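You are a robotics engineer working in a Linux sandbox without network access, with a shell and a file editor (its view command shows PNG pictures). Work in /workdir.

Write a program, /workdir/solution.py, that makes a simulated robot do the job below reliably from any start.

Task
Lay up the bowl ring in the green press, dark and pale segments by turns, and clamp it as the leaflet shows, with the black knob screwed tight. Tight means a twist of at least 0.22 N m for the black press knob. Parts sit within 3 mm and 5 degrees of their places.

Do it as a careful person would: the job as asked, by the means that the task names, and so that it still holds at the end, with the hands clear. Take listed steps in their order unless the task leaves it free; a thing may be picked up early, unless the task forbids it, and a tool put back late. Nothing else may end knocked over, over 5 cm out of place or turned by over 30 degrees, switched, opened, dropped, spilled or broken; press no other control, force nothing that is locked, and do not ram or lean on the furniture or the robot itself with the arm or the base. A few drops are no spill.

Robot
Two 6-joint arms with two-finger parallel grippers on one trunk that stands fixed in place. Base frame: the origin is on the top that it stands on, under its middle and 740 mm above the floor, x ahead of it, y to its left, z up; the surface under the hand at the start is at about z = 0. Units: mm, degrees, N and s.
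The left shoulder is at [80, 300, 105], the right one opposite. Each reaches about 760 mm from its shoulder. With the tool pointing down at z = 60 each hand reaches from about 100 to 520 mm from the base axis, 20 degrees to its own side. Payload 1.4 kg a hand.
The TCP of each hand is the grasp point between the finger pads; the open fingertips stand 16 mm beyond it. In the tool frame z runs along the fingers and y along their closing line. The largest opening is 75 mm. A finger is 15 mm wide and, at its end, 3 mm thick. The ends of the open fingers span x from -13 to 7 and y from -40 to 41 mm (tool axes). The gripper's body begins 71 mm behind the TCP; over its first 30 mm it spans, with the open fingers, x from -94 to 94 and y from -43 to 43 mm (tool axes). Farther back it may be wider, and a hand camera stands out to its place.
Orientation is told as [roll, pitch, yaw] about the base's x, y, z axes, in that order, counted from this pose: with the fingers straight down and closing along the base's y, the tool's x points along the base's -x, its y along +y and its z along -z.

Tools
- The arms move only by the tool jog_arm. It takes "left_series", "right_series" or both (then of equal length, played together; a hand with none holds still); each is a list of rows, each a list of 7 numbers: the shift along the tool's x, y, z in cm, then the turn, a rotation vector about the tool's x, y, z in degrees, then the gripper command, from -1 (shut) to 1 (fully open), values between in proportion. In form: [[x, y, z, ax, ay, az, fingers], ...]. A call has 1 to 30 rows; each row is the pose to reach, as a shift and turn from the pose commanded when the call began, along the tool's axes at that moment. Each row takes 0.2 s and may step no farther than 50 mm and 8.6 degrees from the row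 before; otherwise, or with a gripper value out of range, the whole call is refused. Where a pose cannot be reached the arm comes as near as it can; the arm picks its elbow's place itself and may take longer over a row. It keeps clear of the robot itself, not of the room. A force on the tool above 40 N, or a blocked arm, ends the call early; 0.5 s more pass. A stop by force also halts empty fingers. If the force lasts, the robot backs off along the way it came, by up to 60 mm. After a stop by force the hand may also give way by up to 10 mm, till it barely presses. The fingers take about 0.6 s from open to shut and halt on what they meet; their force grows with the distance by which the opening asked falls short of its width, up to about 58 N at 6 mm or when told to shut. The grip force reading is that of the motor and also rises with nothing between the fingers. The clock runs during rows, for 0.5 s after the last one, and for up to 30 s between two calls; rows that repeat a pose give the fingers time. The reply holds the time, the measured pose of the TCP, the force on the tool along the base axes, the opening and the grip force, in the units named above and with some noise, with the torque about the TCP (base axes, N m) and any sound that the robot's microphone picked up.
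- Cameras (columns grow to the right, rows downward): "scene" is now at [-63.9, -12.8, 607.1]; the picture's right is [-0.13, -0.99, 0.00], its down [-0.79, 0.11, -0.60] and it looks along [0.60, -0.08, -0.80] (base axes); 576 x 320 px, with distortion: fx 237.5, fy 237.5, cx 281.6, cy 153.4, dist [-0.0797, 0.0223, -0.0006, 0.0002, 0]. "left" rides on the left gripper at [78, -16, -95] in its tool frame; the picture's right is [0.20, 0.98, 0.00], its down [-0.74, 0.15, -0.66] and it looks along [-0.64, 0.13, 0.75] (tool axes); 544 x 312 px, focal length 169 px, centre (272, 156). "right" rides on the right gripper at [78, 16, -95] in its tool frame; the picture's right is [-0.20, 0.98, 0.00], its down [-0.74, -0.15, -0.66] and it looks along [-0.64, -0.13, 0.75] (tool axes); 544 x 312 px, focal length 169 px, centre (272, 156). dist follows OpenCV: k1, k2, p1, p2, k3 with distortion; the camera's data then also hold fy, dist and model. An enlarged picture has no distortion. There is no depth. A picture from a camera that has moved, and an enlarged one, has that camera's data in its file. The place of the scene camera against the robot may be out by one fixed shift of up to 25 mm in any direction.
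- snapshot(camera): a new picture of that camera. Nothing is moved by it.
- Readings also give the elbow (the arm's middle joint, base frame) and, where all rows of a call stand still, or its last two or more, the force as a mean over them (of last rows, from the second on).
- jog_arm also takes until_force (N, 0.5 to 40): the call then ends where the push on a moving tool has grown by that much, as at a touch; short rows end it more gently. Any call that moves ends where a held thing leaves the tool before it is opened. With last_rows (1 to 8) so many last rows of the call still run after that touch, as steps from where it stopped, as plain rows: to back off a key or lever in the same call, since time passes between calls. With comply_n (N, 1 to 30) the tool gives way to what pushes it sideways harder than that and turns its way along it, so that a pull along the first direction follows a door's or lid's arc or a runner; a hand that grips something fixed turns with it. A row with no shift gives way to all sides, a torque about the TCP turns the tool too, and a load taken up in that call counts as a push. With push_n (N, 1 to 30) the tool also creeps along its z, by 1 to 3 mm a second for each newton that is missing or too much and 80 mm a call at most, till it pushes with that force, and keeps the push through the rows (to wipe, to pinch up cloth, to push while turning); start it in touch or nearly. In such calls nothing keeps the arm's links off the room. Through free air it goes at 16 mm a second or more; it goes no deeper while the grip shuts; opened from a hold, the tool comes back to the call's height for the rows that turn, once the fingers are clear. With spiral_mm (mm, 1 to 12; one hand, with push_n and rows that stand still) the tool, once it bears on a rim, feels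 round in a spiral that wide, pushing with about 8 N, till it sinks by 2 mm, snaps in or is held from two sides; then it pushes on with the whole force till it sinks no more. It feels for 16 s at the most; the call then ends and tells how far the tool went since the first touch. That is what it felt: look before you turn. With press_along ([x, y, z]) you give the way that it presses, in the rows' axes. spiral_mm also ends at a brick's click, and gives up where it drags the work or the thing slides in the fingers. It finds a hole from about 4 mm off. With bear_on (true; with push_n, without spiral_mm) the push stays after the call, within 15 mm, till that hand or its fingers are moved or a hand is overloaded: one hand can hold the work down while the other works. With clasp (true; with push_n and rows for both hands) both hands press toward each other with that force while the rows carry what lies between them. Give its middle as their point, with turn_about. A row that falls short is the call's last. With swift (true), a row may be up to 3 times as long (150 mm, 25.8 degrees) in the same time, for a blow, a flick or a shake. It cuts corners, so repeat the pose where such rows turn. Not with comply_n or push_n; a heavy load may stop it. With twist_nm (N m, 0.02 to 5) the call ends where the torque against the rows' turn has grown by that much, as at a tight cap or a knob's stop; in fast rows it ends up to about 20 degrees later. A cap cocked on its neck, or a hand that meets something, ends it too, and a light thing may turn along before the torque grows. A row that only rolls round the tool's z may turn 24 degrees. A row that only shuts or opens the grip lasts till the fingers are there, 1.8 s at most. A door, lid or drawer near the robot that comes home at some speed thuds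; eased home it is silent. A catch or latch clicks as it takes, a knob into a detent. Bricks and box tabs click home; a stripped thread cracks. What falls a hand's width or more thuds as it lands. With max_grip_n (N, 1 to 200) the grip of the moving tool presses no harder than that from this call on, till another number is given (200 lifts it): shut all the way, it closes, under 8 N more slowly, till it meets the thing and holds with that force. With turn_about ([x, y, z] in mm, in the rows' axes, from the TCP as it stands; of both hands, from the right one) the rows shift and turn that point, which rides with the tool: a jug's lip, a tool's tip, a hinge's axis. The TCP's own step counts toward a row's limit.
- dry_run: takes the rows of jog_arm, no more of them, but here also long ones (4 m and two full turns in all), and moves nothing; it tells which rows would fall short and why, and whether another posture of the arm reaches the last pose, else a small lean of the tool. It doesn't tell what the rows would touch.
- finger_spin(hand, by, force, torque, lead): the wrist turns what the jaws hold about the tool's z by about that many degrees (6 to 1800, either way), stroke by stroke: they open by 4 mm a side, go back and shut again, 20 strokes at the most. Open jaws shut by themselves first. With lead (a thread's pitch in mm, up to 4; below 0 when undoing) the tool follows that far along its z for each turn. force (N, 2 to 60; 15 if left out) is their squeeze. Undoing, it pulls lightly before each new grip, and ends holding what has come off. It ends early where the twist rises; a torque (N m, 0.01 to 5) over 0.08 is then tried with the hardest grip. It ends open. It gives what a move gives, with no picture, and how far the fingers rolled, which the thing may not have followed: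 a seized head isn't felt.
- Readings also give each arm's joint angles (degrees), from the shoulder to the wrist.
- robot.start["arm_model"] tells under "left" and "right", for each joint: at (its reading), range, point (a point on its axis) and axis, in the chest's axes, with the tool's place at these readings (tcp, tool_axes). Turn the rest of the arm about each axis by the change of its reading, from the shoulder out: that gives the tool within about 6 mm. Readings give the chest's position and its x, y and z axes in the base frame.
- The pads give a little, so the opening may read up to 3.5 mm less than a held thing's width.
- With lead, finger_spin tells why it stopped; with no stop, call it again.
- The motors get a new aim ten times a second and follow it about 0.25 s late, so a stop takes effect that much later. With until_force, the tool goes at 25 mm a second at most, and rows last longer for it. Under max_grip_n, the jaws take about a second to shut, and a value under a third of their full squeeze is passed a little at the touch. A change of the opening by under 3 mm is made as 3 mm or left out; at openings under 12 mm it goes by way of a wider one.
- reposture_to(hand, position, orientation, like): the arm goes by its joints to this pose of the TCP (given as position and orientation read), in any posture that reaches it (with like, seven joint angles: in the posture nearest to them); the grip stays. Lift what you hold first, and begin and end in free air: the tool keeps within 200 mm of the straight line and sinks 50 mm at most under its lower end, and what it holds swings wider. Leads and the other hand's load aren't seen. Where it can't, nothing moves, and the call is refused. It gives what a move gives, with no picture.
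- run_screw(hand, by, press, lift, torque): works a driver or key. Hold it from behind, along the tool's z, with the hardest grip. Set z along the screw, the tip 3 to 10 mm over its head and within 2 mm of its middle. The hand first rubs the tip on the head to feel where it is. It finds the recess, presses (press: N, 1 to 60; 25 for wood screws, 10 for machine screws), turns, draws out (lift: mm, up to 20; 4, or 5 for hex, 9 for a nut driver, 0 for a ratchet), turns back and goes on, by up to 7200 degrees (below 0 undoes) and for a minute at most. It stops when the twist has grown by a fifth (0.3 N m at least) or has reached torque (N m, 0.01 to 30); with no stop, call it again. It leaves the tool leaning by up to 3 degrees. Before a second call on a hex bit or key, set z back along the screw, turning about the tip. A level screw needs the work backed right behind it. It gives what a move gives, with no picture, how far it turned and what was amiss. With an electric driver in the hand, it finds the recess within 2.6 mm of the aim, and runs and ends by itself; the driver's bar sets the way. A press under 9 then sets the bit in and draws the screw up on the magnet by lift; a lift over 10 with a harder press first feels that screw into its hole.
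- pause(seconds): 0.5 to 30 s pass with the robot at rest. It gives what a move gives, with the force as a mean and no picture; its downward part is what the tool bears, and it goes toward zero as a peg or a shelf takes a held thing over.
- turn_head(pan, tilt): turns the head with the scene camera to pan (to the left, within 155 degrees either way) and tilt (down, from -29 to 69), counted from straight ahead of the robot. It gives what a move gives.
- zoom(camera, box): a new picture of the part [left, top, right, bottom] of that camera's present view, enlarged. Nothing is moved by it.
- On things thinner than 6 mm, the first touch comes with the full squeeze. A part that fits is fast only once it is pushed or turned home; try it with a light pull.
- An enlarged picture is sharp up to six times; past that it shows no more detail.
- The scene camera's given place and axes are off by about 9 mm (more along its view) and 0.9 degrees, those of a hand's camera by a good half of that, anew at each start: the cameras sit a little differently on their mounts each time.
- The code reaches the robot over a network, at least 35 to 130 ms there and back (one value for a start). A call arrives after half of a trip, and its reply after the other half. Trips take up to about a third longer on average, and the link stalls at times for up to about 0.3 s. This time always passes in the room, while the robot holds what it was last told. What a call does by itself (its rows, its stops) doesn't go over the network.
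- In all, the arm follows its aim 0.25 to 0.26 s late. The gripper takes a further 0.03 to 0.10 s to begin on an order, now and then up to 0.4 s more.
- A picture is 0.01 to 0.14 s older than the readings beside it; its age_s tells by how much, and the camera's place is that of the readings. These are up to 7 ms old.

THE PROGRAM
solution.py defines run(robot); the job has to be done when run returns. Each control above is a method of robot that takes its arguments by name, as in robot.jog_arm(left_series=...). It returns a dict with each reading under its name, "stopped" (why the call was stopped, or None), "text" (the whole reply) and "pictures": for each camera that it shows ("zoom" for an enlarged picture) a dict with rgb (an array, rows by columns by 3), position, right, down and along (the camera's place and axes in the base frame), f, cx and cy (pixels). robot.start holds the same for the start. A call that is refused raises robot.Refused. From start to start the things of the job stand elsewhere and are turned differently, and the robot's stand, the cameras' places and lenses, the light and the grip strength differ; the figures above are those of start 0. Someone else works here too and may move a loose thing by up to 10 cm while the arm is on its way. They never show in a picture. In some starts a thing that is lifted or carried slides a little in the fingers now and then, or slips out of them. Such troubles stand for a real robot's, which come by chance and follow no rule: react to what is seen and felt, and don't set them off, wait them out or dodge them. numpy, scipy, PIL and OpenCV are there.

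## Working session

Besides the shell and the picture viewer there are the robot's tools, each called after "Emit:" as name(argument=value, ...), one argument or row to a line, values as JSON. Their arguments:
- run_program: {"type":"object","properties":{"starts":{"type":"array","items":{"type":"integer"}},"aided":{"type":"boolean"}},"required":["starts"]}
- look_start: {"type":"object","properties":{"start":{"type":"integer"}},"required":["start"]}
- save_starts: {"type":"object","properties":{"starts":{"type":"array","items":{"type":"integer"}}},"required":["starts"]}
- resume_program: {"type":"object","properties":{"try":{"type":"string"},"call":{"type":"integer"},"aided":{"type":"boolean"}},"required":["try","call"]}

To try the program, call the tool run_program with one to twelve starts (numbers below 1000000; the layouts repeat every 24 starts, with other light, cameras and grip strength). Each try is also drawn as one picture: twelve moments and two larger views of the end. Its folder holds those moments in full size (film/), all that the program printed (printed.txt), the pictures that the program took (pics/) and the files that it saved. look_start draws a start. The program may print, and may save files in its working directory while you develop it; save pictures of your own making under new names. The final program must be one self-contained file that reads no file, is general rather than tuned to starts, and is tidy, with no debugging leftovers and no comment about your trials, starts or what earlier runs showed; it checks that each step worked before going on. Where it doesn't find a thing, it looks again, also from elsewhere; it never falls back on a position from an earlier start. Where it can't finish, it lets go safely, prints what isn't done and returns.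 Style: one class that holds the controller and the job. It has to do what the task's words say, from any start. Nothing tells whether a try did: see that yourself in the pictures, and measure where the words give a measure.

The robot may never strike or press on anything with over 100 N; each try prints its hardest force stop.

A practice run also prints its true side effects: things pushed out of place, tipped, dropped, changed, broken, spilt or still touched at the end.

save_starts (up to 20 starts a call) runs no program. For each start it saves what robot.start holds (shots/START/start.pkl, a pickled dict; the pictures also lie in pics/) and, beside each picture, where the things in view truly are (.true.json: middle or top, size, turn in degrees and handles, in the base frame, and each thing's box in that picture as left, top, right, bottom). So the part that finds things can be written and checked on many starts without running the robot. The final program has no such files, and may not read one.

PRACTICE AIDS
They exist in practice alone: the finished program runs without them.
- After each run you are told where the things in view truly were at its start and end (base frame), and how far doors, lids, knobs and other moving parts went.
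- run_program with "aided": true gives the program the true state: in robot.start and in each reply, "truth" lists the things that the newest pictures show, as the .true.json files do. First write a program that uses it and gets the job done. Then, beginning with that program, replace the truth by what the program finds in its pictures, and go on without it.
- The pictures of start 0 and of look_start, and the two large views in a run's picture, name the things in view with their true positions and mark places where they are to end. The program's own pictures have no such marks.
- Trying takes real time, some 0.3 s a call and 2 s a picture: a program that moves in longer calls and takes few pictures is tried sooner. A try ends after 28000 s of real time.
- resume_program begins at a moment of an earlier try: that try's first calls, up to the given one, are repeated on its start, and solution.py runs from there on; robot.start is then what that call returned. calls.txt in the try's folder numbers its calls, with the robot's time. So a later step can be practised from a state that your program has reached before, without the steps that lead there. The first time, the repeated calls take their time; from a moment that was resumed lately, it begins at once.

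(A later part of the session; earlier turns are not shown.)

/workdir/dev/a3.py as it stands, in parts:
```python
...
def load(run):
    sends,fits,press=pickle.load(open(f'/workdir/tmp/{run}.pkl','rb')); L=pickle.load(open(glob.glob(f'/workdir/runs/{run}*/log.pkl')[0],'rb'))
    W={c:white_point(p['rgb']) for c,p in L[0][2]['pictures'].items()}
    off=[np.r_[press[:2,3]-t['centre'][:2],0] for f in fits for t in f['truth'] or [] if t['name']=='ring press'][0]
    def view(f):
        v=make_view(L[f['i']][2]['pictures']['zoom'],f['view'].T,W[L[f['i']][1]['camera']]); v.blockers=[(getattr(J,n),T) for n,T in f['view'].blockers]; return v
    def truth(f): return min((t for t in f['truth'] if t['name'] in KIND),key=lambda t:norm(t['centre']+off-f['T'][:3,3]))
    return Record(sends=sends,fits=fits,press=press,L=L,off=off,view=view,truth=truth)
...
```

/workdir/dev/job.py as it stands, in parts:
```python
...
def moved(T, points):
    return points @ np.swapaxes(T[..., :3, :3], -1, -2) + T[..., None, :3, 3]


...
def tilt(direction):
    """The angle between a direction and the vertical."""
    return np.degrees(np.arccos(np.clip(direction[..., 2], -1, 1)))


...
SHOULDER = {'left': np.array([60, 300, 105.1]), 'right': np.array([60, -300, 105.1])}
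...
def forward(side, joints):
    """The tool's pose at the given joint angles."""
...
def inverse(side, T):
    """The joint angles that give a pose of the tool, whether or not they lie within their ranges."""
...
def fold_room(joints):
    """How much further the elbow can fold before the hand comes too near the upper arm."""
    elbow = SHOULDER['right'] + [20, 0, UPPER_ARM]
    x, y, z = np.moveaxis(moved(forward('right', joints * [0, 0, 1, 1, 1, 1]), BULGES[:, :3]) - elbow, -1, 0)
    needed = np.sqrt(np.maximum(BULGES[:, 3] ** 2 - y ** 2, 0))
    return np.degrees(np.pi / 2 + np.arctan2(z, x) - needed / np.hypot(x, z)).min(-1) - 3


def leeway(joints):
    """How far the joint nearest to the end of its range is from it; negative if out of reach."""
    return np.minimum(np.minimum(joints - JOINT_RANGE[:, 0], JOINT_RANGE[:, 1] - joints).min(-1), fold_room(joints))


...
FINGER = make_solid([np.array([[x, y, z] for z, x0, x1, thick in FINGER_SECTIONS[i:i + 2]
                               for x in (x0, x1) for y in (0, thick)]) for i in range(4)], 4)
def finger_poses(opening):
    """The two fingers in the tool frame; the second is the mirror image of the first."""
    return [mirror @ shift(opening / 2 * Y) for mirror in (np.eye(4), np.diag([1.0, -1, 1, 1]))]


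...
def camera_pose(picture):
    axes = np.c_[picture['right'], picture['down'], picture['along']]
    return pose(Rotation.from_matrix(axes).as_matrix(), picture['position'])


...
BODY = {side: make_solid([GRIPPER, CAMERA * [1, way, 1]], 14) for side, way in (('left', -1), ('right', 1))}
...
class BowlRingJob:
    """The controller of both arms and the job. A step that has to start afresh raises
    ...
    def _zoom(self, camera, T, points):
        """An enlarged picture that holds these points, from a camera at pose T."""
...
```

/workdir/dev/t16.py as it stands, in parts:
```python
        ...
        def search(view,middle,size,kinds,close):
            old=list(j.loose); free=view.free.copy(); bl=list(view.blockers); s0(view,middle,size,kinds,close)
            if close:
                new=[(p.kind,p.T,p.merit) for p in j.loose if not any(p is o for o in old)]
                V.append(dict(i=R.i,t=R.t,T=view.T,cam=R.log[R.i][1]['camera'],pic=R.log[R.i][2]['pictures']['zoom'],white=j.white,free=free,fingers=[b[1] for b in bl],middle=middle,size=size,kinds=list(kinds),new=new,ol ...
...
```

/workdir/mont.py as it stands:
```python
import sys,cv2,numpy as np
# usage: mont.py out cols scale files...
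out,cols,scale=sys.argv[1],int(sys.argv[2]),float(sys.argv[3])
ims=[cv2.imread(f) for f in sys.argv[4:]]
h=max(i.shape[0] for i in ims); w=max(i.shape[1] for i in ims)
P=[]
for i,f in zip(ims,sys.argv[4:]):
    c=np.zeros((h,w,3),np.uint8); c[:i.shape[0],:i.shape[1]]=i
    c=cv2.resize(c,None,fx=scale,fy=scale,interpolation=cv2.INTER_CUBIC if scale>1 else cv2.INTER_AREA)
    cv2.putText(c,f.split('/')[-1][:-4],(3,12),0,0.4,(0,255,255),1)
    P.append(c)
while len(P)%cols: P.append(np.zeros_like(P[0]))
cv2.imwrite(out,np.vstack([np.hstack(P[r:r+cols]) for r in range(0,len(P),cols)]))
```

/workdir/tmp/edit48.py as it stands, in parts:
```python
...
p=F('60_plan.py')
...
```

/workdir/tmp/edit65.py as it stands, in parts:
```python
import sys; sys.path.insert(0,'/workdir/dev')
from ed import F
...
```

Emit:
run_program(
  starts=[4820,4844,4836,4835,4833,4825,4805,4806,4813,4819,4815,4822],
)

```text
start 4820: the program ran to its end; ended at 715 s after 494 calls; force stops 0; side effects: none; picture: runs/047_start4820/film.png
truly, at the start (base frame, mm): walnut segment middle [280.0, 80.0, 25.0], turned -90.0 degrees; maple segment middle [196.0, 49.0, 11.0], turned -133.0 degrees; walnut segment middle [234.0, -81.0, 25.0], turned -8.0 degrees; maple segment middle [337.0, 111.0, 25.0], turned 150.0 degrees; walnut segment middle [336.0, 47.0, 25.0], turned -38.0 degrees; maple segment middle [326.0, -97.0, 25.0], turned 8.0 degrees; walnut segment middle [475.0, 82.0, 25.0], turned 67.0 degrees; maple segment middle [217.0, -385.0, 20.0], turned 164.0 degrees; walnut segment middle [275.0, -445.0, 25.0], turned 82.0 degrees; maple segment middle [291.0, -511.0, 25.0], turned -134.0 degrees; clear press plate middle [460.0, -420.0, 33.0], turned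 -90.0 degrees; brass collar middle [561.0, -109.0, 19.0], turned 3.0 degrees; black press knob middle [390.0, -566.0, 25.0], turned -27.0 degrees; truck chassis middle [410.0, 550.0, 149.0], turned 92.0 degrees; truck chassis middle [410.0, 550.0, 167.0], turned 91.0 degrees; truck chassis middle [410.0, 550.0, 185.0], turned 92.0 degrees
truly, at the end (base frame, mm): walnut segment middle [388.0, -281.0, 39.0], turned -163.0 degrees; maple segment middle [421.0, -258.0, 39.0], turned -127.0 degrees; walnut segment middle [390.0, -159.0, 39.0], turned -18.0 degrees; maple segment middle [306.0, -220.0, 39.0], turned 90.0 degrees; walnut segment middle [434.0, -221.0, 39.0], turned -90.0 degrees; maple segment middle [350.0, -159.0, 39.0], turned 18.0 degrees; walnut segment middle [319.0, -182.0, 39.0], turned 54.0 degrees; maple segment middle [349.0, -281.0, 39.0], turned 161.0 degrees; walnut segment middle [317.0, -257.0, 39.0], turned 125.0 degrees; maple segment middle [421.0, -182.0, 39.0], turned -54.0 degrees; clear press plate middle [370.0, -220.0, 62.0], turned -60.0 degrees; brass collar middle [370.0, -220.0, 79.0], turned -9.0 degrees; black press knob middle [370.0, -220.0, 95.0], turned -21.0 degrees; truck chassis middle [410.0, 550.0, 185.0], turned 92.0 degrees; truck chassis middle [410.0, 550.0, 167.0], turned 91.0 degrees; truck chassis middle [410.0, 550.0, 149.0], turned 92.0 degrees
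Starting this step afresh: the pale segment is not where it was.
The ring is laid up and clamped.

start 4844: the program ran to its end; ended at 671 s after 458 calls; force stops 0; side effects: none; picture: runs/047_start4844/film.png
truly, at the start (base frame, mm): walnut segment middle [280.0, 80.0, 25.0], turned -90.0 degrees; maple segment middle [196.0, 49.0, 11.0], turned -133.0 degrees; walnut segment middle [234.0, -81.0, 25.0], turned -8.0 degrees; maple segment middle [337.0, 111.0, 25.0], turned 150.0 degrees; walnut segment middle [336.0, 47.0, 25.0], turned -38.0 degrees; maple segment middle [326.0, -97.0, 25.0], turned 8.0 degrees; walnut segment middle [475.0, 82.0, 25.0], turned 67.0 degrees; maple segment middle [217.0, -385.0, 20.0], turned 164.0 degrees; walnut segment middle [275.0, -445.0, 25.0], turned 82.0 degrees; maple segment middle [291.0, -511.0, 25.0], turned -134.0 degrees; clear press plate middle [460.0, -420.0, 33.0], turned -90.0 degrees; brass collar middle [561.0, -109.0, 19.0], turned 3.0 degrees; black press knob middle [390.0, -566.0, 25.0], turned -27.0 degrees; truck chassis middle [410.0, 550.0, 149.0], turned 92.0 degrees; truck chassis middle [410.0, 550.0, 167.0], turned 91.0 degrees; truck chassis middle [410.0, 550.0, 185.0], turned 92.0 degrees
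truly, at the end (base frame, mm): walnut segment middle [388.0, -281.0, 39.0], turned -163.0 degrees; maple segment middle [421.0, -258.0, 39.0], turned -126.0 degrees; walnut segment middle [391.0, -160.0, 39.0], turned -19.0 degrees; maple segment middle [305.0, -220.0, 39.0], turned 90.0 degrees; walnut segment middle [434.0, -221.0, 39.0], turned -91.0 degrees; maple segment middle [351.0, -159.0, 39.0], turned 17.0 degrees; walnut segment middle [319.0, -181.0, 39.0], turned 54.0 degrees; maple segment middle [349.0, -281.0, 39.0], turned 161.0 degrees; walnut segment middle [317.0, -257.0, 39.0], turned 126.0 degrees; maple segment middle [422.0, -183.0, 39.0], turned -55.0 degrees; clear press plate middle [369.0, -219.0, 62.0], turned -60.0 degrees; brass collar middle [369.0, -219.0, 79.0], turned -12.0 degrees; black press knob middle [370.0, -220.0, 95.0], turned -29.0 degrees; truck chassis middle [410.0, 550.0, 185.0], turned 92.0 degrees; truck chassis middle [410.0, 550.0, 167.0], turned 91.0 degrees; truck chassis middle [410.0, 550.0, 149.0], turned 92.0 degrees
The ring is laid up and clamped.

start 4836: the program ran to its end; ended at 841 s after 555 calls; force stops 0; side effects: none; picture: runs/047_start4836/film.png
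truly, at the start (base frame, mm): walnut segment middle [151.0, 49.0, 11.0], turned -21.0 degrees; maple segment middle [162.0, -16.0, 11.0], turned 119.0 degrees; walnut segment middle [164.0, -108.0, 19.0], turned -151.0 degrees; maple segment middle [286.0, 105.0, 25.0], turned -138.0 degrees; walnut segment middle [296.0, 5.0, 25.0], turned -96.0 degrees; maple segment middle [296.0, -70.0, 25.0], turned -90.0 degrees; walnut segment middle [361.0, 113.0, 25.0], turned -77.0 degrees; maple segment middle [243.0, -354.0, 25.0], turned 7.0 degrees; maple segment middle [155.0, -484.0, 11.0], turned 14.0 degrees; clear press plate middle [410.0, -420.0, 33.0], turned -90.0 degrees; brass collar middle [471.0, -245.0, 19.0], turned 72.0 degrees; black press knob middle [276.0, -561.0, 25.0], turned 103.0 degrees; bowl ring board middle [350.0, -220.0, 11.0], turned -90.0 degrees; ring press middle [320.0, -220.0, 57.0], turned -90.0 degrees; truck chassis middle [360.0, 550.0, 149.0], turned 92.0 degrees; truck chassis middle [445.0, 550.0, 149.0], turned 90.0 degrees
truly, at the end (base frame, mm): walnut segment middle [339.0, -159.0, 39.0], turned -17.0 degrees; maple segment middle [256.0, -221.0, 39.0], turned 90.0 degrees; walnut segment middle [268.0, -258.0, 39.0], turned 126.0 degrees; maple segment middle [300.0, -281.0, 39.0], turned 162.0 degrees; walnut segment middle [340.0, -281.0, 39.0], turned -162.0 degrees; maple segment middle [372.0, -258.0, 39.0], turned -126.0 degrees; walnut segment middle [384.0, -221.0, 39.0], turned -90.0 degrees; maple segment middle [300.0, -160.0, 39.0], turned 19.0 degrees; walnut segment middle [268.0, -183.0, 39.0], turned 54.0 degrees; maple segment middle [372.0, -183.0, 39.0], turned 126.0 degrees; clear press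 plate middle [320.0, -221.0, 62.0], turned -46.0 degrees; brass collar middle [320.0, -221.0, 79.0], turned 90.0 degrees; black press knob middle [320.0, -220.0, 95.0], turned 125.0 degrees; truck chassis middle [360.0, 550.0, 167.0], turned 91.0 degrees; truck chassis middle [360.0, 550.0, 149.0], turned 92.0 degrees; truck chassis middle [445.0, 550.0, 185.0], turned 93.0 degrees
Starting this step afresh: the fingers missed the pale segment.
The ring is laid up and clamped.

start 4835: the program ran to its end; ended at 690 s after 453 calls; force stops 0; side effects: none; picture: runs/047_start4835/film.png
truly, at the start (base frame, mm): walnut segment middle [203.0, 38.0, 11.0], turned -28.0 degrees; maple segment middle [280.0, 5.0, 25.0], turned 90.0 degrees; walnut segment middle [197.0, -53.0, 11.0], turned -36.0 degrees; maple segment middle [368.0, 93.0, 25.0], turned -82.0 degrees; walnut segment middle [379.0, 17.0, 25.0], turned -156.0 degrees; maple segment middle [346.0, -70.0, 25.0], turned -90.0 degrees; walnut segment middle [421.0, 102.0, 25.0], turned 8.0 degrees; maple segment middle [206.0, -290.0, 11.0], turned -159.0 degrees; walnut segment middle [275.0, -445.0, 25.0], turned 82.0 degrees; maple segment middle [260.0, -504.0, 25.0], turned 5.0 degrees; clear press plate middle [460.0, -420.0, 33.0], turned -90.0 degrees; brass collar middle [512.0, -10.0, 19.0], turned -45.0 degrees; black press knob middle [355.0, -530.0, 25.0], turned 180.0 degrees; ring press middle [370.0, -220.0, 57.0], turned -90.0 degrees; bowl ring board middle [400.0, -220.0, 11.0], turned -90.0 degrees; truck chassis middle [410.0, 550.0, 149.0], turned 92.0 degrees
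truly, at the end (base frame, mm): walnut segment middle [434.0, -220.0, 39.0], turned -90.0 degrees; maple segment middle [350.0, -159.0, 39.0], turned 18.0 degrees; walnut segment middle [318.0, -182.0, 39.0], turned 54.0 degrees; maple segment middle [422.0, -182.0, 39.0], turned -54.0 degrees; walnut segment middle [391.0, -280.0, 39.0], turned -162.0 degrees; maple segment middle [422.0, -257.0, 39.0], turned -126.0 degrees; walnut segment middle [389.0, -159.0, 39.0], turned -18.0 degrees; maple segment middle [349.0, -280.0, 39.0], turned 162.0 degrees; walnut segment middle [318.0, -257.0, 39.0], turned 126.0 degrees; maple segment middle [306.0, -219.0, 39.0], turned 90.0 degrees; clear press plate middle [370.0, -219.0, 62.0], turned -61.0 degrees; brass collar middle [370.0, -219.0, 79.0], turned -59.0 degrees; black press knob middle [370.0, -220.0, 95.0], turned -176.0 degrees; truck chassis middle [410.0, 550.0, 185.0], turned 92.0 degrees; truck chassis middle [410.0, 550.0, 167.0], turned 91.0 degrees; truck chassis middle [410.0, 550.0, 149.0], turned 92.0 degrees
The ring is laid up and clamped.

start 4833: the program ran to its end; ended at 761 s after 488 calls; force stops 0; side effects: none; picture: runs/047_start4833/film.png
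truly, at the start (base frame, mm): walnut segment middle [211.0, 39.0, 19.0], turned 28.0 degrees; maple segment middle [280.0, 5.0, 25.0], turned 90.0 degrees; walnut segment middle [251.0, -85.0, 25.0], turned -149.0 degrees; maple segment middle [345.0, 109.0, 25.0], turned 13.0 degrees; walnut segment middle [358.0, -1.0, 25.0], turned 84.0 degrees; maple segment middle [346.0, -70.0, 25.0], turned -90.0 degrees; walnut segment middle [442.0, 123.0, 25.0], turned 19.0 degrees; walnut segment middle [216.0, -484.0, 19.0], turned -149.0 degrees; maple segment middle [260.0, -594.0, 11.0], turned -5.0 degrees; clear press plate middle [460.0, -420.0, 33.0], turned -90.0 degrees; brass collar middle [519.0, -173.0, 19.0], turned -24.0 degrees; black press knob middle [387.0, -563.0, 25.0], turned -159.0 degrees; ring press middle [370.0, -220.0, 57.0], turned -90.0 degrees; bowl ring board middle [400.0, -220.0, 11.0], turned -90.0 degrees; truck chassis middle [410.0, 550.0, 149.0], turned 92.0 degrees; truck chassis middle [410.0, 550.0, 167.0], turned 91.0 degrees
truly, at the end (base frame, mm): walnut segment middle [434.0, -221.0, 39.0], turned -91.0 degrees; maple segment middle [305.0, -220.0, 39.0], turned 90.0 degrees; walnut segment middle [388.0, -281.0, 39.0], turned -162.0 degrees; maple segment middle [422.0, -183.0, 39.0], turned -55.0 degrees; walnut segment middle [317.0, -183.0, 39.0], turned 54.0 degrees; maple segment middle [420.0, -258.0, 39.0], turned -126.0 degrees; walnut segment middle [390.0, -160.0, 39.0], turned -19.0 degrees; maple segment middle [349.0, -281.0, 39.0], turned 162.0 degrees; walnut segment middle [317.0, -258.0, 39.0], turned 126.0 degrees; maple segment middle [349.0, -159.0, 39.0], turned 18.0 degrees; clear press plate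 middle [369.0, -220.0, 62.0], turned -60.0 degrees; brass collar middle [369.0, -220.0, 79.0], turned -26.0 degrees; black press knob middle [369.0, -220.0, 95.0], turned -157.0 degrees; truck chassis middle [410.0, 550.0, 185.0], turned 92.0 degrees; truck chassis middle [410.0, 550.0, 167.0], turned 91.0 degrees; truck chassis middle [410.0, 550.0, 149.0], turned 92.0 degrees
The ring is laid up and clamped.

start 4825: the program ran to its end; ended at 616 s after 425 calls; force stops 0; side effects: none; picture: runs/047_start4825/film.png
truly, at the start (base frame, mm): walnut segment middle [280.0, 80.0, 25.0], turned -90.0 degrees; maple segment middle [205.0, 28.0, 11.0], turned 139.0 degrees; walnut segment middle [234.0, -162.0, 25.0], turned 90.0 degrees; maple segment middle [346.0, 80.0, 25.0], turned 82.0 degrees; walnut segment middle [332.0, 27.0, 25.0], turned -171.0 degrees; maple segment middle [346.0, -70.0, 25.0], turned -90.0 degrees; walnut segment middle [412.0, 80.0, 25.0], turned 90.0 degrees; maple segment middle [202.0, -307.0, 11.0], turned 91.0 degrees; maple segment middle [249.0, -560.0, 25.0], turned -133.0 degrees; clear press plate middle [460.0, -420.0, 33.0], turned -90.0 degrees; brass collar middle [408.0, -52.0, 19.0], turned -150.0 degrees; black press knob middle [355.0, -530.0, 25.0], turned -180.0 degrees; ring press middle [370.0, -220.0, 57.0], turned -90.0 degrees; bowl ring board middle [400.0, -220.0, 11.0], turned -90.0 degrees; truck chassis middle [410.0, 550.0, 149.0], turned 92.0 degrees; truck chassis middle [410.0, 550.0, 167.0], turned 91.0 degrees
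truly, at the end (base frame, mm): walnut segment middle [391.0, -280.0, 39.0], turned -161.0 degrees; maple segment middle [306.0, -220.0, 39.0], turned 90.0 degrees; walnut segment middle [319.0, -182.0, 39.0], turned 54.0 degrees; maple segment middle [351.0, -159.0, 39.0], turned 18.0 degrees; walnut segment middle [317.0, -257.0, 39.0], turned 126.0 degrees; maple segment middle [422.0, -257.0, 39.0], turned -125.0 degrees; walnut segment middle [390.0, -159.0, 39.0], turned -18.0 degrees; maple segment middle [349.0, -281.0, 39.0], turned 162.0 degrees; walnut segment middle [434.0, -219.0, 39.0], turned -90.0 degrees; maple segment middle [422.0, -182.0, 39.0], turned -54.0 degrees; clear press plate middle [369.0, -220.0, 62.0], turned -60.0 degrees; brass collar middle [369.0, -220.0, 79.0], turned -164.0 degrees; black press knob middle [370.0, -220.0, 95.0], turned -168.0 degrees; truck chassis middle [410.0, 550.0, 185.0], turned 92.0 degrees; truck chassis middle [410.0, 550.0, 167.0], turned 91.0 degrees; truck chassis middle [410.0, 550.0, 149.0], turned 92.0 degrees
The ring is laid up and clamped.

start 4805: the program ran to its end; ended at 889 s after 604 calls; force stops 0; side effects: none; picture: runs/047_start4805/film.png
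truly, at the start (base frame, mm): walnut segment middle [326.0, 506.0, 11.0], turned 171.0 degrees; maple segment middle [260.0, 414.0, 11.0], turned 87.0 degrees; walnut segment middle [267.0, 332.0, 19.0], turned -59.0 degrees; maple segment middle [454.0, 474.0, 25.0], turned -44.0 degrees; walnut segment middle [386.0, 422.0, 25.0], turned -11.0 degrees; maple segment middle [396.0, 280.0, 25.0], turned -90.0 degrees; walnut segment middle [523.0, 463.0, 25.0], turned 116.0 degrees; maple segment middle [256.0, -23.0, 11.0], turned 9.0 degrees; walnut segment middle [325.0, -95.0, 25.0], turned 82.0 degrees; maple segment middle [258.0, -127.0, 11.0], turned 88.0 degrees; clear press plate middle [510.0, -70.0, 33.0], turned -90.0 degrees; brass collar middle [596.0, 41.0, 19.0], turned -16.0 degrees; black press knob middle [453.0, -212.0, 25.0], turned -122.0 degrees; wheel tray middle [230.0, 920.0, 163.0], turned 89.0 degrees; truck chassis middle [460.0, 900.0, 149.0], turned 92.0 degrees; truck chassis middle [460.0, 900.0, 167.0], turned 91.0 degrees
truly, at the end (base frame, mm): walnut segment middle [440.0, 70.0, 39.0], turned -162.0 degrees; maple segment middle [356.0, 131.0, 39.0], turned 90.0 degrees; walnut segment middle [484.0, 130.0, 39.0], turned -90.0 degrees; maple segment middle [472.0, 167.0, 39.0], turned -55.0 degrees; walnut segment middle [441.0, 191.0, 39.0], turned -19.0 degrees; maple segment middle [472.0, 93.0, 39.0], turned -126.0 degrees; walnut segment middle [368.0, 168.0, 39.0], turned 54.0 degrees; maple segment middle [400.0, 191.0, 39.0], turned 18.0 degrees; walnut segment middle [368.0, 94.0, 39.0], turned 126.0 degrees; maple segment middle [400.0, 70.0, 39.0], turned 162.0 degrees; clear press plate middle [420.0,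 131.0, 62.0], turned -78.0 degrees; brass collar middle [420.0, 131.0, 79.0], turned -10.0 degrees; black press knob middle [420.0, 130.0, 95.0], turned -116.0 degrees; wheel tray middle [230.0, 920.0, 163.0], turned 89.0 degrees
Starting this step afresh: the dark segment is not where it was.
Starting this step afresh: a move fell short.
Starting this step afresh: a move fell short.
Starting this step afresh: a move fell short.
Starting this step afresh: a move fell short.
Starting this step afresh: a move fell short.
Starting this step afresh: a move fell short.
Starting this step afresh: a move fell short.
Starting this step afresh: a move fell short.
Starting this step afresh: a move fell short.
Starting this step afresh: a move fell short.
Starting this step afresh: a move fell short.
Starting this step afresh: a move fell short.
Starting this step afresh: a move fell short.
Starting this step afresh: a move fell short.
Starting this step afresh: a move fell short.
Starting this step afresh: a move fell short.
Starting this step afresh: a move fell short.
The ring is laid up and clamped.

start 4806: the program ran to its end; ended at 840 s after 554 calls; force stops 0; side effects: none; picture: runs/047_start4806/film.png
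truly, at the start (base frame, mm): walnut segment middle [342.0, 439.0, 25.0], turned -112.0 degrees; maple segment middle [251.0, 402.0, 11.0], turned 101.0 degrees; walnut segment middle [318.0, 308.0, 25.0], turned -110.0 degrees; maple segment middle [412.0, 447.0, 25.0], turned 177.0 degrees; walnut segment middle [398.0, 375.0, 25.0], turned -6.0 degrees; maple segment middle [396.0, 280.0, 25.0], turned -90.0 degrees; walnut segment middle [491.0, 471.0, 25.0], turned -32.0 degrees; maple segment middle [253.0, -8.0, 11.0], turned -66.0 degrees; walnut segment middle [342.0, -110.0, 25.0], turned 173.0 degrees; maple segment middle [325.0, -201.0, 25.0], turned -19.0 degrees; clear press plate middle [510.0, -70.0, 33.0], turned -90.0 degrees; brass collar middle [514.0, 324.0, 19.0], turned -55.0 degrees; black press knob middle [405.0, -180.0, 25.0], turned -180.0 degrees; large toy wheel middle [183.0, 827.0, 151.0], turned 89.0 degrees; wheel tray middle [230.0, 920.0, 163.0], turned 89.0 degrees; truck chassis middle [460.0, 900.0, 149.0], turned 92.0 degrees
truly, at the end (base frame, mm): walnut segment middle [440.0, 70.0, 39.0], turned -163.0 degrees; maple segment middle [399.0, 69.0, 39.0], turned 162.0 degrees; walnut segment middle [368.0, 93.0, 39.0], turned 126.0 degrees; maple segment middle [356.0, 131.0, 39.0], turned 90.0 degrees; walnut segment middle [439.0, 191.0, 39.0], turned -18.0 degrees; maple segment middle [472.0, 93.0, 39.0], turned -126.0 degrees; walnut segment middle [484.0, 130.0, 39.0], turned -90.0 degrees; maple segment middle [471.0, 168.0, 39.0], turned -54.0 degrees; walnut segment middle [368.0, 168.0, 39.0], turned 53.0 degrees; maple segment middle [400.0, 191.0, 39.0], turned 18.0 degrees; clear press plate middle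 [420.0, 131.0, 62.0], turned -72.0 degrees; brass collar middle [420.0, 131.0, 79.0], turned -78.0 degrees; black press knob middle [420.0, 130.0, 95.0], turned 176.0 degrees; wheel tray middle [230.0, 920.0, 163.0], turned 89.0 degrees
Starting this step afresh: the pale segment is not where it was.
The ring is laid up and clamped.

start 4813: the program ran to its end; ended at 704 s after 479 calls; force stops 0; side effects: none; picture: runs/047_start4813/film.png
truly, at the start (base frame, mm): walnut segment middle [265.0, 55.0, 19.0], turned 7.0 degrees; maple segment middle [292.0, -27.0, 25.0], turned -138.0 degrees; walnut segment middle [255.0, -80.0, 11.0], turned 77.0 degrees; maple segment middle [371.0, 77.0, 25.0], turned -28.0 degrees; walnut segment middle [396.0, 5.0, 25.0], turned -96.0 degrees; maple segment middle [396.0, -70.0, 25.0], turned -90.0 degrees; walnut segment middle [512.0, 89.0, 25.0], turned -110.0 degrees; maple segment middle [325.0, -370.0, 25.0], turned -82.0 degrees; walnut segment middle [251.0, -489.0, 11.0], turned -27.0 degrees; maple segment middle [325.0, -520.0, 25.0], turned -96.0 degrees; clear press plate middle [510.0, -420.0, 33.0], turned -90.0 degrees; brass collar middle [517.0, -84.0, 19.0], turned -6.0 degrees; black press knob middle [455.0, -539.0, 25.0], turned -110.0 degrees; truck chassis middle [460.0, 550.0, 149.0], turned 92.0 degrees; truck chassis middle [460.0, 550.0, 167.0], turned 91.0 degrees; truck chassis middle [460.0, 550.0, 185.0], turned 92.0 degrees
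truly, at the end (base frame, mm): walnut segment middle [484.0, -220.0, 39.0], turned -90.0 degrees; maple segment middle [400.0, -281.0, 39.0], turned 162.0 degrees; walnut segment middle [440.0, -159.0, 39.0], turned -18.0 degrees; maple segment middle [356.0, -220.0, 39.0], turned 90.0 degrees; walnut segment middle [439.0, -281.0, 39.0], turned -162.0 degrees; maple segment middle [471.0, -258.0, 39.0], turned -126.0 degrees; walnut segment middle [368.0, -258.0, 39.0], turned 126.0 degrees; maple segment middle [472.0, -183.0, 39.0], turned -54.0 degrees; walnut segment middle [369.0, -182.0, 39.0], turned 54.0 degrees; maple segment middle [400.0, -159.0, 39.0], turned 18.0 degrees; clear press plate middle [420.0, -219.0, 62.0], turned -61.0 degrees; brass collar middle [419.0, -220.0, 79.0], turned -18.0 degrees; black press knob middle [420.0, -220.0, 95.0], turned -107.0 degrees; truck chassis middle [460.0, 550.0, 185.0], turned 92.0 degrees; truck chassis middle [460.0, 550.0, 167.0], turned 91.0 degrees; truck chassis middle [460.0, 550.0, 149.0], turned 92.0 degrees
The ring is laid up and clamped.

start 4819: the program ran to its end; ended at 696 s after 492 calls; force stops 0; side effects: none; picture: runs/047_start4819/film.png
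truly, at the start (base frame, mm): walnut segment middle [298.0, 41.0, 25.0], turned 110.0 degrees; maple segment middle [294.0, -24.0, 25.0], turned 31.0 degrees; walnut segment middle [286.0, -87.0, 25.0], turned -19.0 degrees; maple segment middle [386.0, 82.0, 25.0], turned 163.0 degrees; walnut segment middle [419.0, 8.0, 25.0], turned -117.0 degrees; maple segment middle [396.0, -70.0, 25.0], turned -90.0 degrees; walnut segment middle [524.0, 52.0, 25.0], turned 68.0 degrees; maple segment middle [341.0, -419.0, 25.0], turned 84.0 degrees; walnut segment middle [248.0, -458.0, 11.0], turned 99.0 degrees; maple segment middle [325.0, -520.0, 25.0], turned -96.0 degrees; clear press plate middle [510.0, -420.0, 33.0], turned -90.0 degrees; brass collar middle [593.0, -212.0, 19.0], turned -156.0 degrees; black press knob middle [418.0, -566.0, 25.0], turned -56.0 degrees; truck chassis middle [460.0, 550.0, 149.0], turned 92.0 degrees; truck chassis middle [460.0, 550.0, 167.0], turned 91.0 degrees; truck chassis middle [460.0, 550.0, 185.0], turned 92.0 degrees
truly, at the end (base frame, mm): walnut segment middle [369.0, -182.0, 39.0], turned 53.0 degrees; maple segment middle [401.0, -159.0, 39.0], turned 17.0 degrees; walnut segment middle [441.0, -160.0, 39.0], turned -19.0 degrees; maple segment middle [400.0, -281.0, 39.0], turned 162.0 degrees; walnut segment middle [440.0, -281.0, 39.0], turned -162.0 degrees; maple segment middle [472.0, -258.0, 39.0], turned -126.0 degrees; walnut segment middle [484.0, -221.0, 39.0], turned -90.0 degrees; maple segment middle [356.0, -219.0, 39.0], turned 90.0 degrees; walnut segment middle [368.0, -258.0, 39.0], turned 126.0 degrees; maple segment middle [472.0, -183.0, 39.0], turned -55.0 degrees; clear press plate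 middle [419.0, -220.0, 62.0], turned -62.0 degrees; brass collar middle [419.0, -220.0, 79.0], turned -149.0 degrees; black press knob middle [420.0, -220.0, 95.0], turned -61.0 degrees; wheel tray middle [230.0, 570.0, 163.0], turned 89.0 degrees; truck chassis middle [460.0, 550.0, 185.0], turned 92.0 degrees; truck chassis middle [460.0, 550.0, 167.0], turned 91.0 degrees
Starting this step afresh: the brass collar is not where it was.
The ring is laid up and clamped.

start 4815: the program ran to its end; ended at 862 s after 589 calls; force stops 0; side effects: none; picture: runs/047_start4815/film.png
truly, at the start (base frame, mm): walnut segment middle [335.0, 513.0, 11.0], turned -12.0 degrees; maple segment middle [254.0, 389.0, 11.0], turned -81.0 degrees; walnut segment middle [258.0, 276.0, 11.0], turned 26.0 degrees; maple segment middle [396.0, 430.0, 25.0], turned 82.0 degrees; walnut segment middle [396.0, 355.0, 25.0], turned -96.0 degrees; maple segment middle [396.0, 280.0, 25.0], turned -90.0 degrees; walnut segment middle [471.0, 407.0, 25.0], turned -21.0 degrees; maple segment middle [254.0, -45.0, 11.0], turned 117.0 degrees; walnut segment middle [325.0, -95.0, 25.0], turned 82.0 degrees; maple segment middle [304.0, -232.0, 21.0], turned -100.0 degrees; clear press plate middle [510.0, -70.0, 33.0], turned -90.0 degrees; brass collar middle [613.0, 98.0, 19.0], turned 13.0 degrees; black press knob middle [433.0, -199.0, 25.0], turned 49.0 degrees; ring press middle [420.0, 130.0, 57.0], turned -90.0 degrees; bowl ring board middle [450.0, 130.0, 11.0], turned -90.0 degrees; orange t-shirt middle [800.0, -298.0, 43.0], its own corners (two of the hem, then the upper outer ends) [[694.0, -276.0, 8.0], [915.0, -247.0, 17.0], [860.0,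 -302.0, 7.0], [767.0, -302.0, 7.0]], the middle of its top edge [896.0, -326.0, 8.0], 17% lying open
truly, at the end (base frame, mm): walnut segment middle [484.0, 130.0, 39.0], turned -90.0 degrees; maple segment middle [355.0, 131.0, 39.0], turned 90.0 degrees; walnut segment middle [368.0, 168.0, 39.0], turned 54.0 degrees; maple segment middle [399.0, 192.0, 39.0], turned 18.0 degrees; walnut segment middle [440.0, 69.0, 39.0], turned -162.0 degrees; maple segment middle [472.0, 93.0, 39.0], turned -126.0 degrees; walnut segment middle [439.0, 192.0, 39.0], turned -18.0 degrees; maple segment middle [400.0, 69.0, 39.0], turned 162.0 degrees; walnut segment middle [368.0, 92.0, 39.0], turned 126.0 degrees; maple segment middle [472.0, 168.0, 39.0], turned -54.0 degrees; clear press plate middle [420.0, 131.0, 62.0], turned -79.0 degrees; brass collar middle [419.0, 131.0, 79.0], turned 18.0 degrees; black press knob middle [420.0, 131.0, 95.0], turned 46.0 degrees; wheel tray middle [230.0, 920.0, 163.0], turned 89.0 degrees
Starting this step afresh: the dark segment is not where it was.
Starting this step afresh: the fingers missed the brass collar.
The ring is laid up and clamped.

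start 4822: the program ran to its end; ended at 765 s after 499 calls; force stops 0; side effects: none; picture: runs/047_start4822/film.png
truly, at the start (base frame, mm): maple segment middle [337.0, 386.0, 25.0], turned 64.0 degrees; walnut segment middle [259.0, 309.0, 11.0], turned 67.0 degrees; maple segment middle [396.0, 430.0, 25.0], turned 82.0 degrees; walnut segment middle [416.0, 362.0, 25.0], turned -153.0 degrees; maple segment middle [396.0, 280.0, 25.0], turned -90.0 degrees; walnut segment middle [467.0, 492.0, 19.0], turned 128.0 degrees; maple segment middle [256.0, 38.0, 11.0], turned 27.0 degrees; walnut segment middle [292.0, -100.0, 25.0], turned 93.0 degrees; maple segment middle [294.0, -215.0, 25.0], turned -4.0 degrees; clear press plate middle [510.0, -70.0, 33.0], turned -90.0 degrees; brass collar middle [606.0, 271.0, 19.0], turned 11.0 degrees; black press knob middle [396.0, -234.0, 13.0], turned -83.0 degrees; ring press middle [420.0, 130.0, 57.0], turned -90.0 degrees; bowl ring board middle [450.0, 130.0, 11.0], turned -90.0 degrees; orange t-shirt middle [800.0, -298.0, 43.0], its own corners (two of the hem, then the upper outer ends) [[694.0, -276.0, 8.0], [915.0, -247.0, 17.0], [860.0, -302.0, 7.0], [767.0, -302.0, 7.0]], the middle of its top edge [896.0, -326.0, 8.0], 17% lying open; bowl ring leaflet middle [772.0, 100.0, 133.0], turned -99.0 degrees
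truly, at the end (base frame, mm): walnut segment middle [368.0, 168.0, 39.0], turned 54.0 degrees; maple segment middle [472.0, 168.0, 39.0], turned -54.0 degrees; walnut segment middle [439.0, 191.0, 39.0], turned -18.0 degrees; maple segment middle [400.0, 191.0, 39.0], turned 18.0 degrees; walnut segment middle [440.0, 70.0, 39.0], turned -162.0 degrees; maple segment middle [472.0, 93.0, 39.0], turned -126.0 degrees; walnut segment middle [484.0, 130.0, 39.0], turned -90.0 degrees; maple segment middle [356.0, 131.0, 39.0], turned 89.0 degrees; walnut segment middle [367.0, 94.0, 39.0], turned 125.0 degrees; maple segment middle [400.0, 69.0, 39.0], turned 162.0 degrees; clear press plate middle [420.0, 130.0, 62.0], turned -75.0 degrees; brass collar middle [420.0, 130.0, 79.0], turned -4.0 degrees; black press knob middle [420.0, 130.0, 95.0], turned -66.0 degrees; wheel tray middle [230.0, 920.0, 163.0], turned 89.0 degrees
The ring is laid up and clamped.
```

```bash
cd /workdir; grep -n reposture runs/047_start4805/calls.txt | awk '{print $1,$2}' | tr '\n' ';'; echo; ls runs/047_start4805/film; python - <<'E'
import re
L=open('/workdir/runs/047_start4805/calls.txt').read().split('\n')
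idx=[i for i,l in enumerate(L) if 'reposture' in l]
print(idx)
i=idx[2]
print('\n'.join(l[:110] for l in L[i-12:i+14]))
E
```

```text
1:1 0.9;3:3 4.7;133:133 181.8;135:135 183.7;137:137 185.4;139:139 187.0;141:141 188.8;143:143 190.5;145:145 192.1;147:147 193.9;149:149 195.8;151:151 197.7;153:153 199.6;155:155 201.5;157:157 203.4;159:159 205.2;163:163 214.7;165:165 216.4;167:167 218.2;329:329 431.8;
00_0s.png
01_29s.png
02_63s.png
03_98s.png
04_147s.png
05_210s.png
06_294s.png
07_403s.png
08_565s.png
09_660s.png
10_774s.png
11_889s.png
[0, 2, 132, 134, 136, 138, 140, 142, 144, 146, 148, 150, 152, 154, 156, 158, 162, 164, 166, 328]
121 164.0 s jog_arm
122 165.2 s jog_arm
123 166.2 s jog_arm
124 167.2 s jog_arm
125 168.0 s jog_arm
126 169.2 s jog_arm
127 170.4 s jog_arm
128 175.8 s jog_arm
129 175.9 s zoom
130 178.7 s jog_arm
131 178.8 s zoom
132 181.0 s jog_arm
133 181.8 s reposture_to
134 182.9 s jog_arm
135 183.7 s reposture_to
136 184.5 s jog_arm
137 185.4 s reposture_to
138 186.2 s jog_arm
139 187.0 s reposture_to
140 188.0 s jog_arm
141 188.8 s reposture_to
142 189.6 s jog_arm
143 190.5 s reposture_to
144 191.3 s jog_arm
145 192.1 s reposture_to
146 193.1 s jog_arm
```

```bash
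cd /workdir && python - <<'E'
import json,glob,sys,pickle
sys.path.insert(0,'/workdir/dev')
from job import *
np.set_printoptions(precision=0,suppress=True,linewidth=200)
st=pickle.load(open('/workdir/shots/5/start.pkl','rb'))
class R: start=st
j=BowlRingJob(R)
fs=sorted(glob.glob('runs/047_start4805/pics/*_zoom.json'))
print(open(fs[30]).read()[:300].replace('\n',' '))
for f in fs:
    n=int(f.split('/')[-1].split('_')[0])
    if 125<n<200:
        d=json.load(open(f)); T=camera_pose(d)
        for arm in j.arms:
            tool=T@inv(arm.mount); q=inverse(arm.side,tool)
            if leeway(q)>-6 and arm.side=='left': print(n,arm.side,tool[:3,3],q,'fold',fold_room(q).round(1),'tilt',tilt(-tool[:3,2]).round())
E
python mont.py tmp/m.png 2 1 runs/047_start4805/film/04_147s.png runs/047_start4805/film/05_210s.png
```

```text
{"position": [161.7, 313.0, 158.7], "right": [0.4049, 0.7675, 0.4968], "down": [0.4663, -0.6408, 0.6099], "along": [0.7865, -0.0153, -0.6174], "f": 371.6, "cx": 334.6, "cy": 290.0, "age_s": 0.044}
131 left [366. 441.  98.] [17. 13. 96. 67. 90. 78.] fold 45.1 tilt 3.0
138 left [433.  58.  84.] [-29.  48.  47.  83.  91. -46.] fold 86.0 tilt 3.0
139 left [433.  58.  84.] [-29.  48.  47.  83.  91. -46.] fold 86.0 tilt 3.0
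154 left [258. 312.  81.] [-24. -15. 134.  56.  61.  18.] fold 9.6 tilt 30.0
156 left [254. 332.  95.] [ -5. -31. 136.  55.  84.  47.] fold 8.1 tilt 21.0
189 left [239. 347.  83.] [ 59. -26. 147.  57. 126. -60.] fold 1.9 tilt 37.0
198 left [251. 340.  95.] [  6. -39. 140.  53.  96.  60.] fold 5.1 tilt 27.0
```

View /workdir/tmp/m.png

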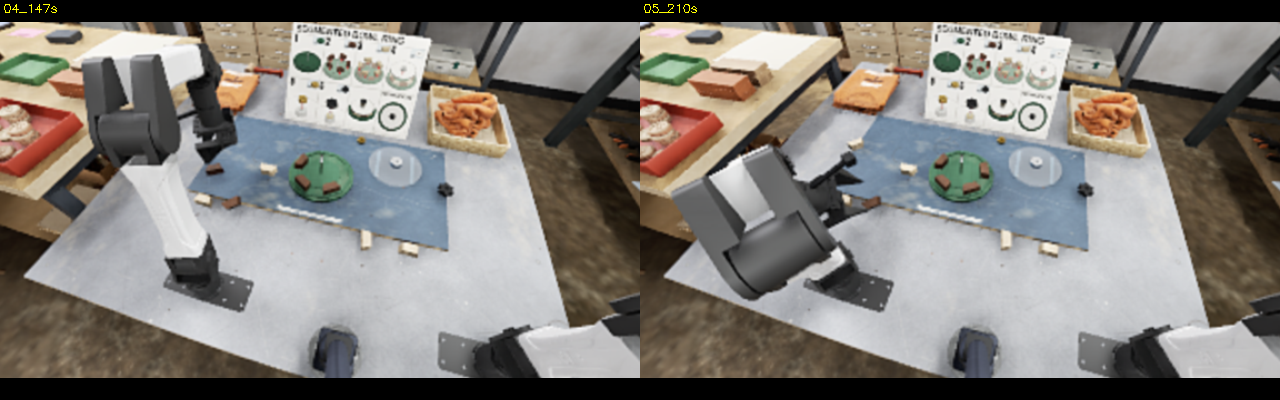

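```bash
cd /workdir && grep -l probe.pkl dev/*.py tmp/*.py; cat $(grep -l "dry_run" dev/*.py | grep -v -E "job|final|fallback" | tail -1)
```

```text
dev/c_probe.py
tmp/t65.py
tmp/t66.py
tmp/t69.py
import pickle
arm=j.arms[0]; j._get_in_step(arm); j._steer(arm,[np.array([0,-5,85,65,90,0.])],hold=2)
rng=np.random.default_rng(0); out=[]
for n in range(420):
    q=np.array([rng.uniform(-85,60) if n%3==0 else rng.uniform(-20,20),rng.uniform(-40,35),0,rng.uniform(15,86),rng.uniform(45,135) if n%2 else rng.uniform(75,105),rng.uniform(-116,116)])
    qs=np.array([q+[0,0,c,0,0,0] for c in np.r_[92,np.arange(100,158,2.5)]])
    qs=np.vstack([np.linspace(arm.aim,qs[0],4)[1:-1],qs])
    st=inv(forward('left',arm.aim))@forward('left',qs)
    rows=np.c_[st[:,:3,3]/10,turn_vector(st),np.ones(len(qs))]
    try: r=R.dry_run(left_series=rows.tolist()); t=r['text']
    except R.Refused as e: t='REFUSED '+str(e)
    out.append((qs,t))
    if n<4: print(q,t)
pickle.dump(out,open('dry.pkl','wb'))
```

```bash
cd /workdir && cat dev/c_probe.py; echo ----; cat tmp/t69.py | head -30; ls runs/*/dry.pkl
```

```text
import pickle,sys
rng=np.random.default_rng(int(R.start['right_position'][0]*10))
out=[]
for arm in j.arms:
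    side=arm.side; way=1 if side=='left' else -1
    j._get_in_step(arm)
    home=inverse(side,pose(DOWN,SHOULDER[side]*[1,1,0]+[230,0,70])@turn(15*Y))
    j._steer(arm,[home],hold=2); T0=forward(side,arm.aim); n=0
    while n<330:
        a=np.radians(rng.uniform(-35,35)); r=rng.uniform(55,170)
        tip=SHOULDER[side]*[1,1,0]+[r*np.cos(a),r*np.sin(a),rng.uniform(3,50)]
        lean=rng.uniform(0,55); d=rng.uniform(0,2*np.pi)
        T=shift(tip)@turn(lean*np.array([np.cos(d),np.sin(d),0]))@turn(rng.uniform(-180,180)*Z)@pose(DOWN)@shift(-TIP*Z)
        q=inverse(side,T)
        if np.minimum(q-JOINT_RANGE[:,0],JOINT_RANGE[:,1]-q).min()<1 or not -22<fold_room(q)<9: continue
        path=forward(side,np.linspace(arm.aim,q,5)[1:]); s=inv(T0)@path
        rows=np.c_[s[:,:3,3]/10,turn_vector(s),np.ones(len(s))]
        try: text=R._r.dry_run(**{side+'_series':rows.tolist()})['text']
        except R.Refused as e: text='REFUSED '+str(e)
        out.append((side,q,text)); n+=1
        if n<8: print(q,fold_room(q),text)
pickle.dump(out,open('probe.pkl','wb'))
----
"""fit of an angular fold model: bulges of the hand against the upper arm"""
import sys,pickle; sys.path.insert(0,'/workdir/dev')
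import job; from job import *
from scipy.optimize import minimize
np.set_printoptions(precision=1,suppress=True,linewidth=200)
Q,Q0,ok,sides=pickle.load(open('/workdir/tmp/probe.pkl','rb')); left=np.array([s=='left' for s in sides])
def room(q,B,way=None):
    T=forward('right',q*[0,0,1,1,1,1]); pts=B[None,:,:3]*(np.ones((len(q),1,3)) if way is None else np.c_[np.ones(len(q)),way,np.ones(len(q))][:,None])
    x,y,z=np.moveaxis(moved(T,pts)-SHOULDER['right']-[20,0,UPPER_ARM],-1,0)
    return np.degrees(np.arctan2(x,-z)-np.sqrt(np.maximum(B[:,3]**2-y**2,0))/np.hypot(x,z))
T=forward('right',Q0); tips=moved(T,np.array([[0,38,10],[0,-38,10]]))-SHOULDER['right']; tipr=norm(tips[...,:2],axis=2).min(1)
for lo in range(40,90,5): m=(tipr>=lo)&(tipr<lo+5)&(fold_room(Q0)>-8); print(lo,m.sum(),ok[m].sum(),end=' | ')
use=tipr>70; way=np.where(left,-1,1)
for name,mk,p0,w in (('sided',lambda p:np.array([p[0:4],p[4:8],p[4:8]*[1,-1,1,1],p[8:12],p[8:12]*[1,-1,1,1]]),[76,18,-110,64,-12,46,-70,69,-73,44,-71,69],way),
               ('sym',lambda p:np.array([p[0:4],p[0:4]*[1,-1,1,1],p[4:8],p[4:8]*[1,-1,1,1],p[8:12],p[8:12]*[1,-1,1,1]]),[76,18,-110,64,-12,46,-70,69,-73,44,-71,69],None)):
    p0=np.array(p0,float)
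    def loss(p):
        d=room(Q0[use],mk(p),None if w is None else w[use]); c=-np.log(np.exp(-d.clip(-20,40)*2).sum(1))/2
        return (np.logaddexp(0,-np.where(ok[use],1,-1)*c/0.7)*np.where(ok[use],1,3)).mean()+3e-6*((p-p0)**2).sum()
    p=minimize(loss,p0,method='BFGS').x.round(); c=room(Q0[use],mk(p),None if w is None else w[use]).min(1); o=ok[use]
    print('\n',name,p,'acc',((c>0)==o).mean(),'blocked',np.sort(c[~o])[-10:],'ok',np.sort(c[o])[:5]); 
    for m in (1.5,2.5): print(' share of reachable kept at margin',m,(c[o]>m).mean(),'old',(fold_room(Q0[use])[o]>0).mean())
    bad=np.flatnonzero(~o&(c>2)); print(np.c_[Q0[use][bad],c[bad],tipr[use][bad],left[use][bad]])
runs/020_start2/dry.pkl
```

```bash
cd /workdir && cat > tmp/t76.py <<'E'
import sys,pickle,re; sys.path.insert(0,'/workdir/dev')
from job import *
np.set_printoptions(precision=0,suppress=True,linewidth=200)
D=pickle.load(open('/workdir/runs/020_start2/dry.pkl','rb'))
Q=[];ok=[];opn=[]
for qs,t in D:
    if 'REFUSED' in t: continue
    m=re.search(r"row (\d+): the arm would meet",t)
    if 'fall short' in t and not m: continue
    n=int(m.group(1))-1 if m else len(qs)
    if n<4: continue
    for i in range(max(3,n-4),min(n+1,len(qs))): Q.append(qs[i]); ok.append(i<n)
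Q=np.array(Q); ok=np.array(ok); side=['left']*len(Q)
import glob
for f in glob.glob('/workdir/runs/044_*/probe.pkl'):
    for s,q,t in pickle.load(open(f,'rb')):
        if 'every row' in t or "row 4 (row 4: the arm would meet" in t or 'no clear posture' in t: Q=np.vstack([Q,q]); ok=np.r_[ok,'every row' in t]; side.append(s)
fr=fold_room(Q); print(len(Q),(~ok).sum(),'blocked with fold>-1.4',((~ok)&(fr>-1.4)).sum())
T=forward('right',Q*[0,1,1,1,1,1]); S=SHOULDER['right']
pts=np.concatenate([moved(T,BODY['right'].points)]+[moved(T@f,FINGER.points) for f in finger_poses(75)],1)-S*[1,1,0]
h=norm(pts[...,:2],axis=2); low=np.where(pts[...,2]<200,h,999).min(1)
m=(fr>-1.4)
for lo in range(0,90,10):
    k=m&(low>=lo)&(low<lo+10); print(lo,k.sum(),(~ok[k]).sum(),end=' | ')
print()
for i in np.flatnonzero(m&~ok)[:28]: print(side[i][0],Q[i,1:],'fold',fr[i].round(1),'h',low[i].round(),'z',pts[i,np.where(pts[i,:,2]<200,h[i],999).argmin(),2].round())
pickle.dump((Q,ok,side),open('/workdir/tmp/probe2.pkl','wb'))
for q in ([-24,-15,134,56,61,18],[-5,-31,136,55,84,47],[59,-26,147,57,126,-60],[6,-39,140,53,96,60],[8,-37,133,65,87,-17]):
    T=forward('right',np.array(q)*[0,1,1,1,1,1]); p=np.concatenate([moved(T,BODY['right'].points)]+[moved(T@f,FINGER.points) for f in finger_poses(75)])-S*[1,1,0]
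    print(q,np.where(p[:,2]<200,norm(p[:,:2],axis=1),999).min().round())
E
python tmp/t76.py
```

```text
3242 919 blocked with fold>-1.4 87
0 5 1 | 10 9 3 | 20 20 0 | 30 50 10 | 40 83 22 | 50 130 15 | 60 190 8 | 70 266 8 | 80 319 9 | 
l [-31. 138.  63.  94.  27.] fold -0.8 h 70.0 z 165.0
l [-25. 135.  82.  78. -92.] fold 0.9 h 64.0 z 156.0
l [ -8. 132.  84.  92. -56.] fold -0.5 h 52.0 z 80.0
l [  2. 138.  72.  92. -49.] fold -1.0 h 50.0 z 37.0
l [ 21. 142.  59. 131. -30.] fold 4.2 h 87.0 z 61.0
l [-13. 112.  21.  95. -52.] fold 46.2 h 398.0 z 200.0
l [ 10. 132.  83. 128.  58.] fold -1.4 h 83.0 z 118.0
l [-21. 158.  25.  95.  50.] fold -0.3 h 83.0 z 145.0
l [ 26. 148.  49. 127.  62.] fold 0.9 h 64.0 z -2.0
l [ 32. 130.  72.  89.  73.] fold 8.7 h 63.0 z 4.0
l [  4. 152.  18.  96.  16.] fold -0.9 h 76.0 z 24.0
l [ 19. 140.  55.  65.  13.] fold -0.4 h 82.0 z -28.0
l [ 14. 135.  79.  76. -61.] fold -0.3 h 38.0 z 54.0
l [  4. 150.  49.  83. -99.] fold -0.7 h 72.0 z -51.0
l [ 18. 135.  78. 102. -33.] fold -0.1 h 42.0 z 48.0
l [ 23. 135.  63.  86.  18.] fold -0.8 h 56.0 z -11.0
l [ 18. 138.  74.  83. -81.] fold 0.3 h 33.0 z 24.0
l [ 25. 142.  34. 106.  16.] fold 1.7 h 66.0 z 34.0
l [ 30. 148.  45.  80.  26.] fold -0.7 h 19.0 z -60.0
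l [ 13. 158.  38. 125. -54.] fold -0.2 h 60.0 z -6.0
l [ 14. 108.  63.  95.  43.] fold 34.5 h 229.0 z 148.0
l [  -6.  138.   82.   76. -101.] fold -1.1 h 43.0 z 50.0
l [ 10. 122.  31.  97.  69.] fold 32.1 h 241.0 z 183.0
l [ 30. 148.  29.  96.  23.] fold 0.7 h 64.0 z 12.0
l [  6. 132.  34.  87. -76.] fold 21.6 h 206.0 z 173.0
l [ 18. 135.  69. 100. -84.] fold 4.4 h 92.0 z 24.0
l [-28. 132.  85. 103. -49.] fold -0.7 h 45.0 z 178.0
l [-39. 132.  81.  82. -53.] fold 1.3 h 41.0 z 173.0
[-24, -15, 134, 56, 61, 18] 94.0
[-5, -31, 136, 55, 84, 47] 107.0
[59, -26, 147, 57, 126, -60] 83.0
[6, -39, 140, 53, 96, 60] 93.0
[8, -37, 133, 65, 87, -17] 14.0
```

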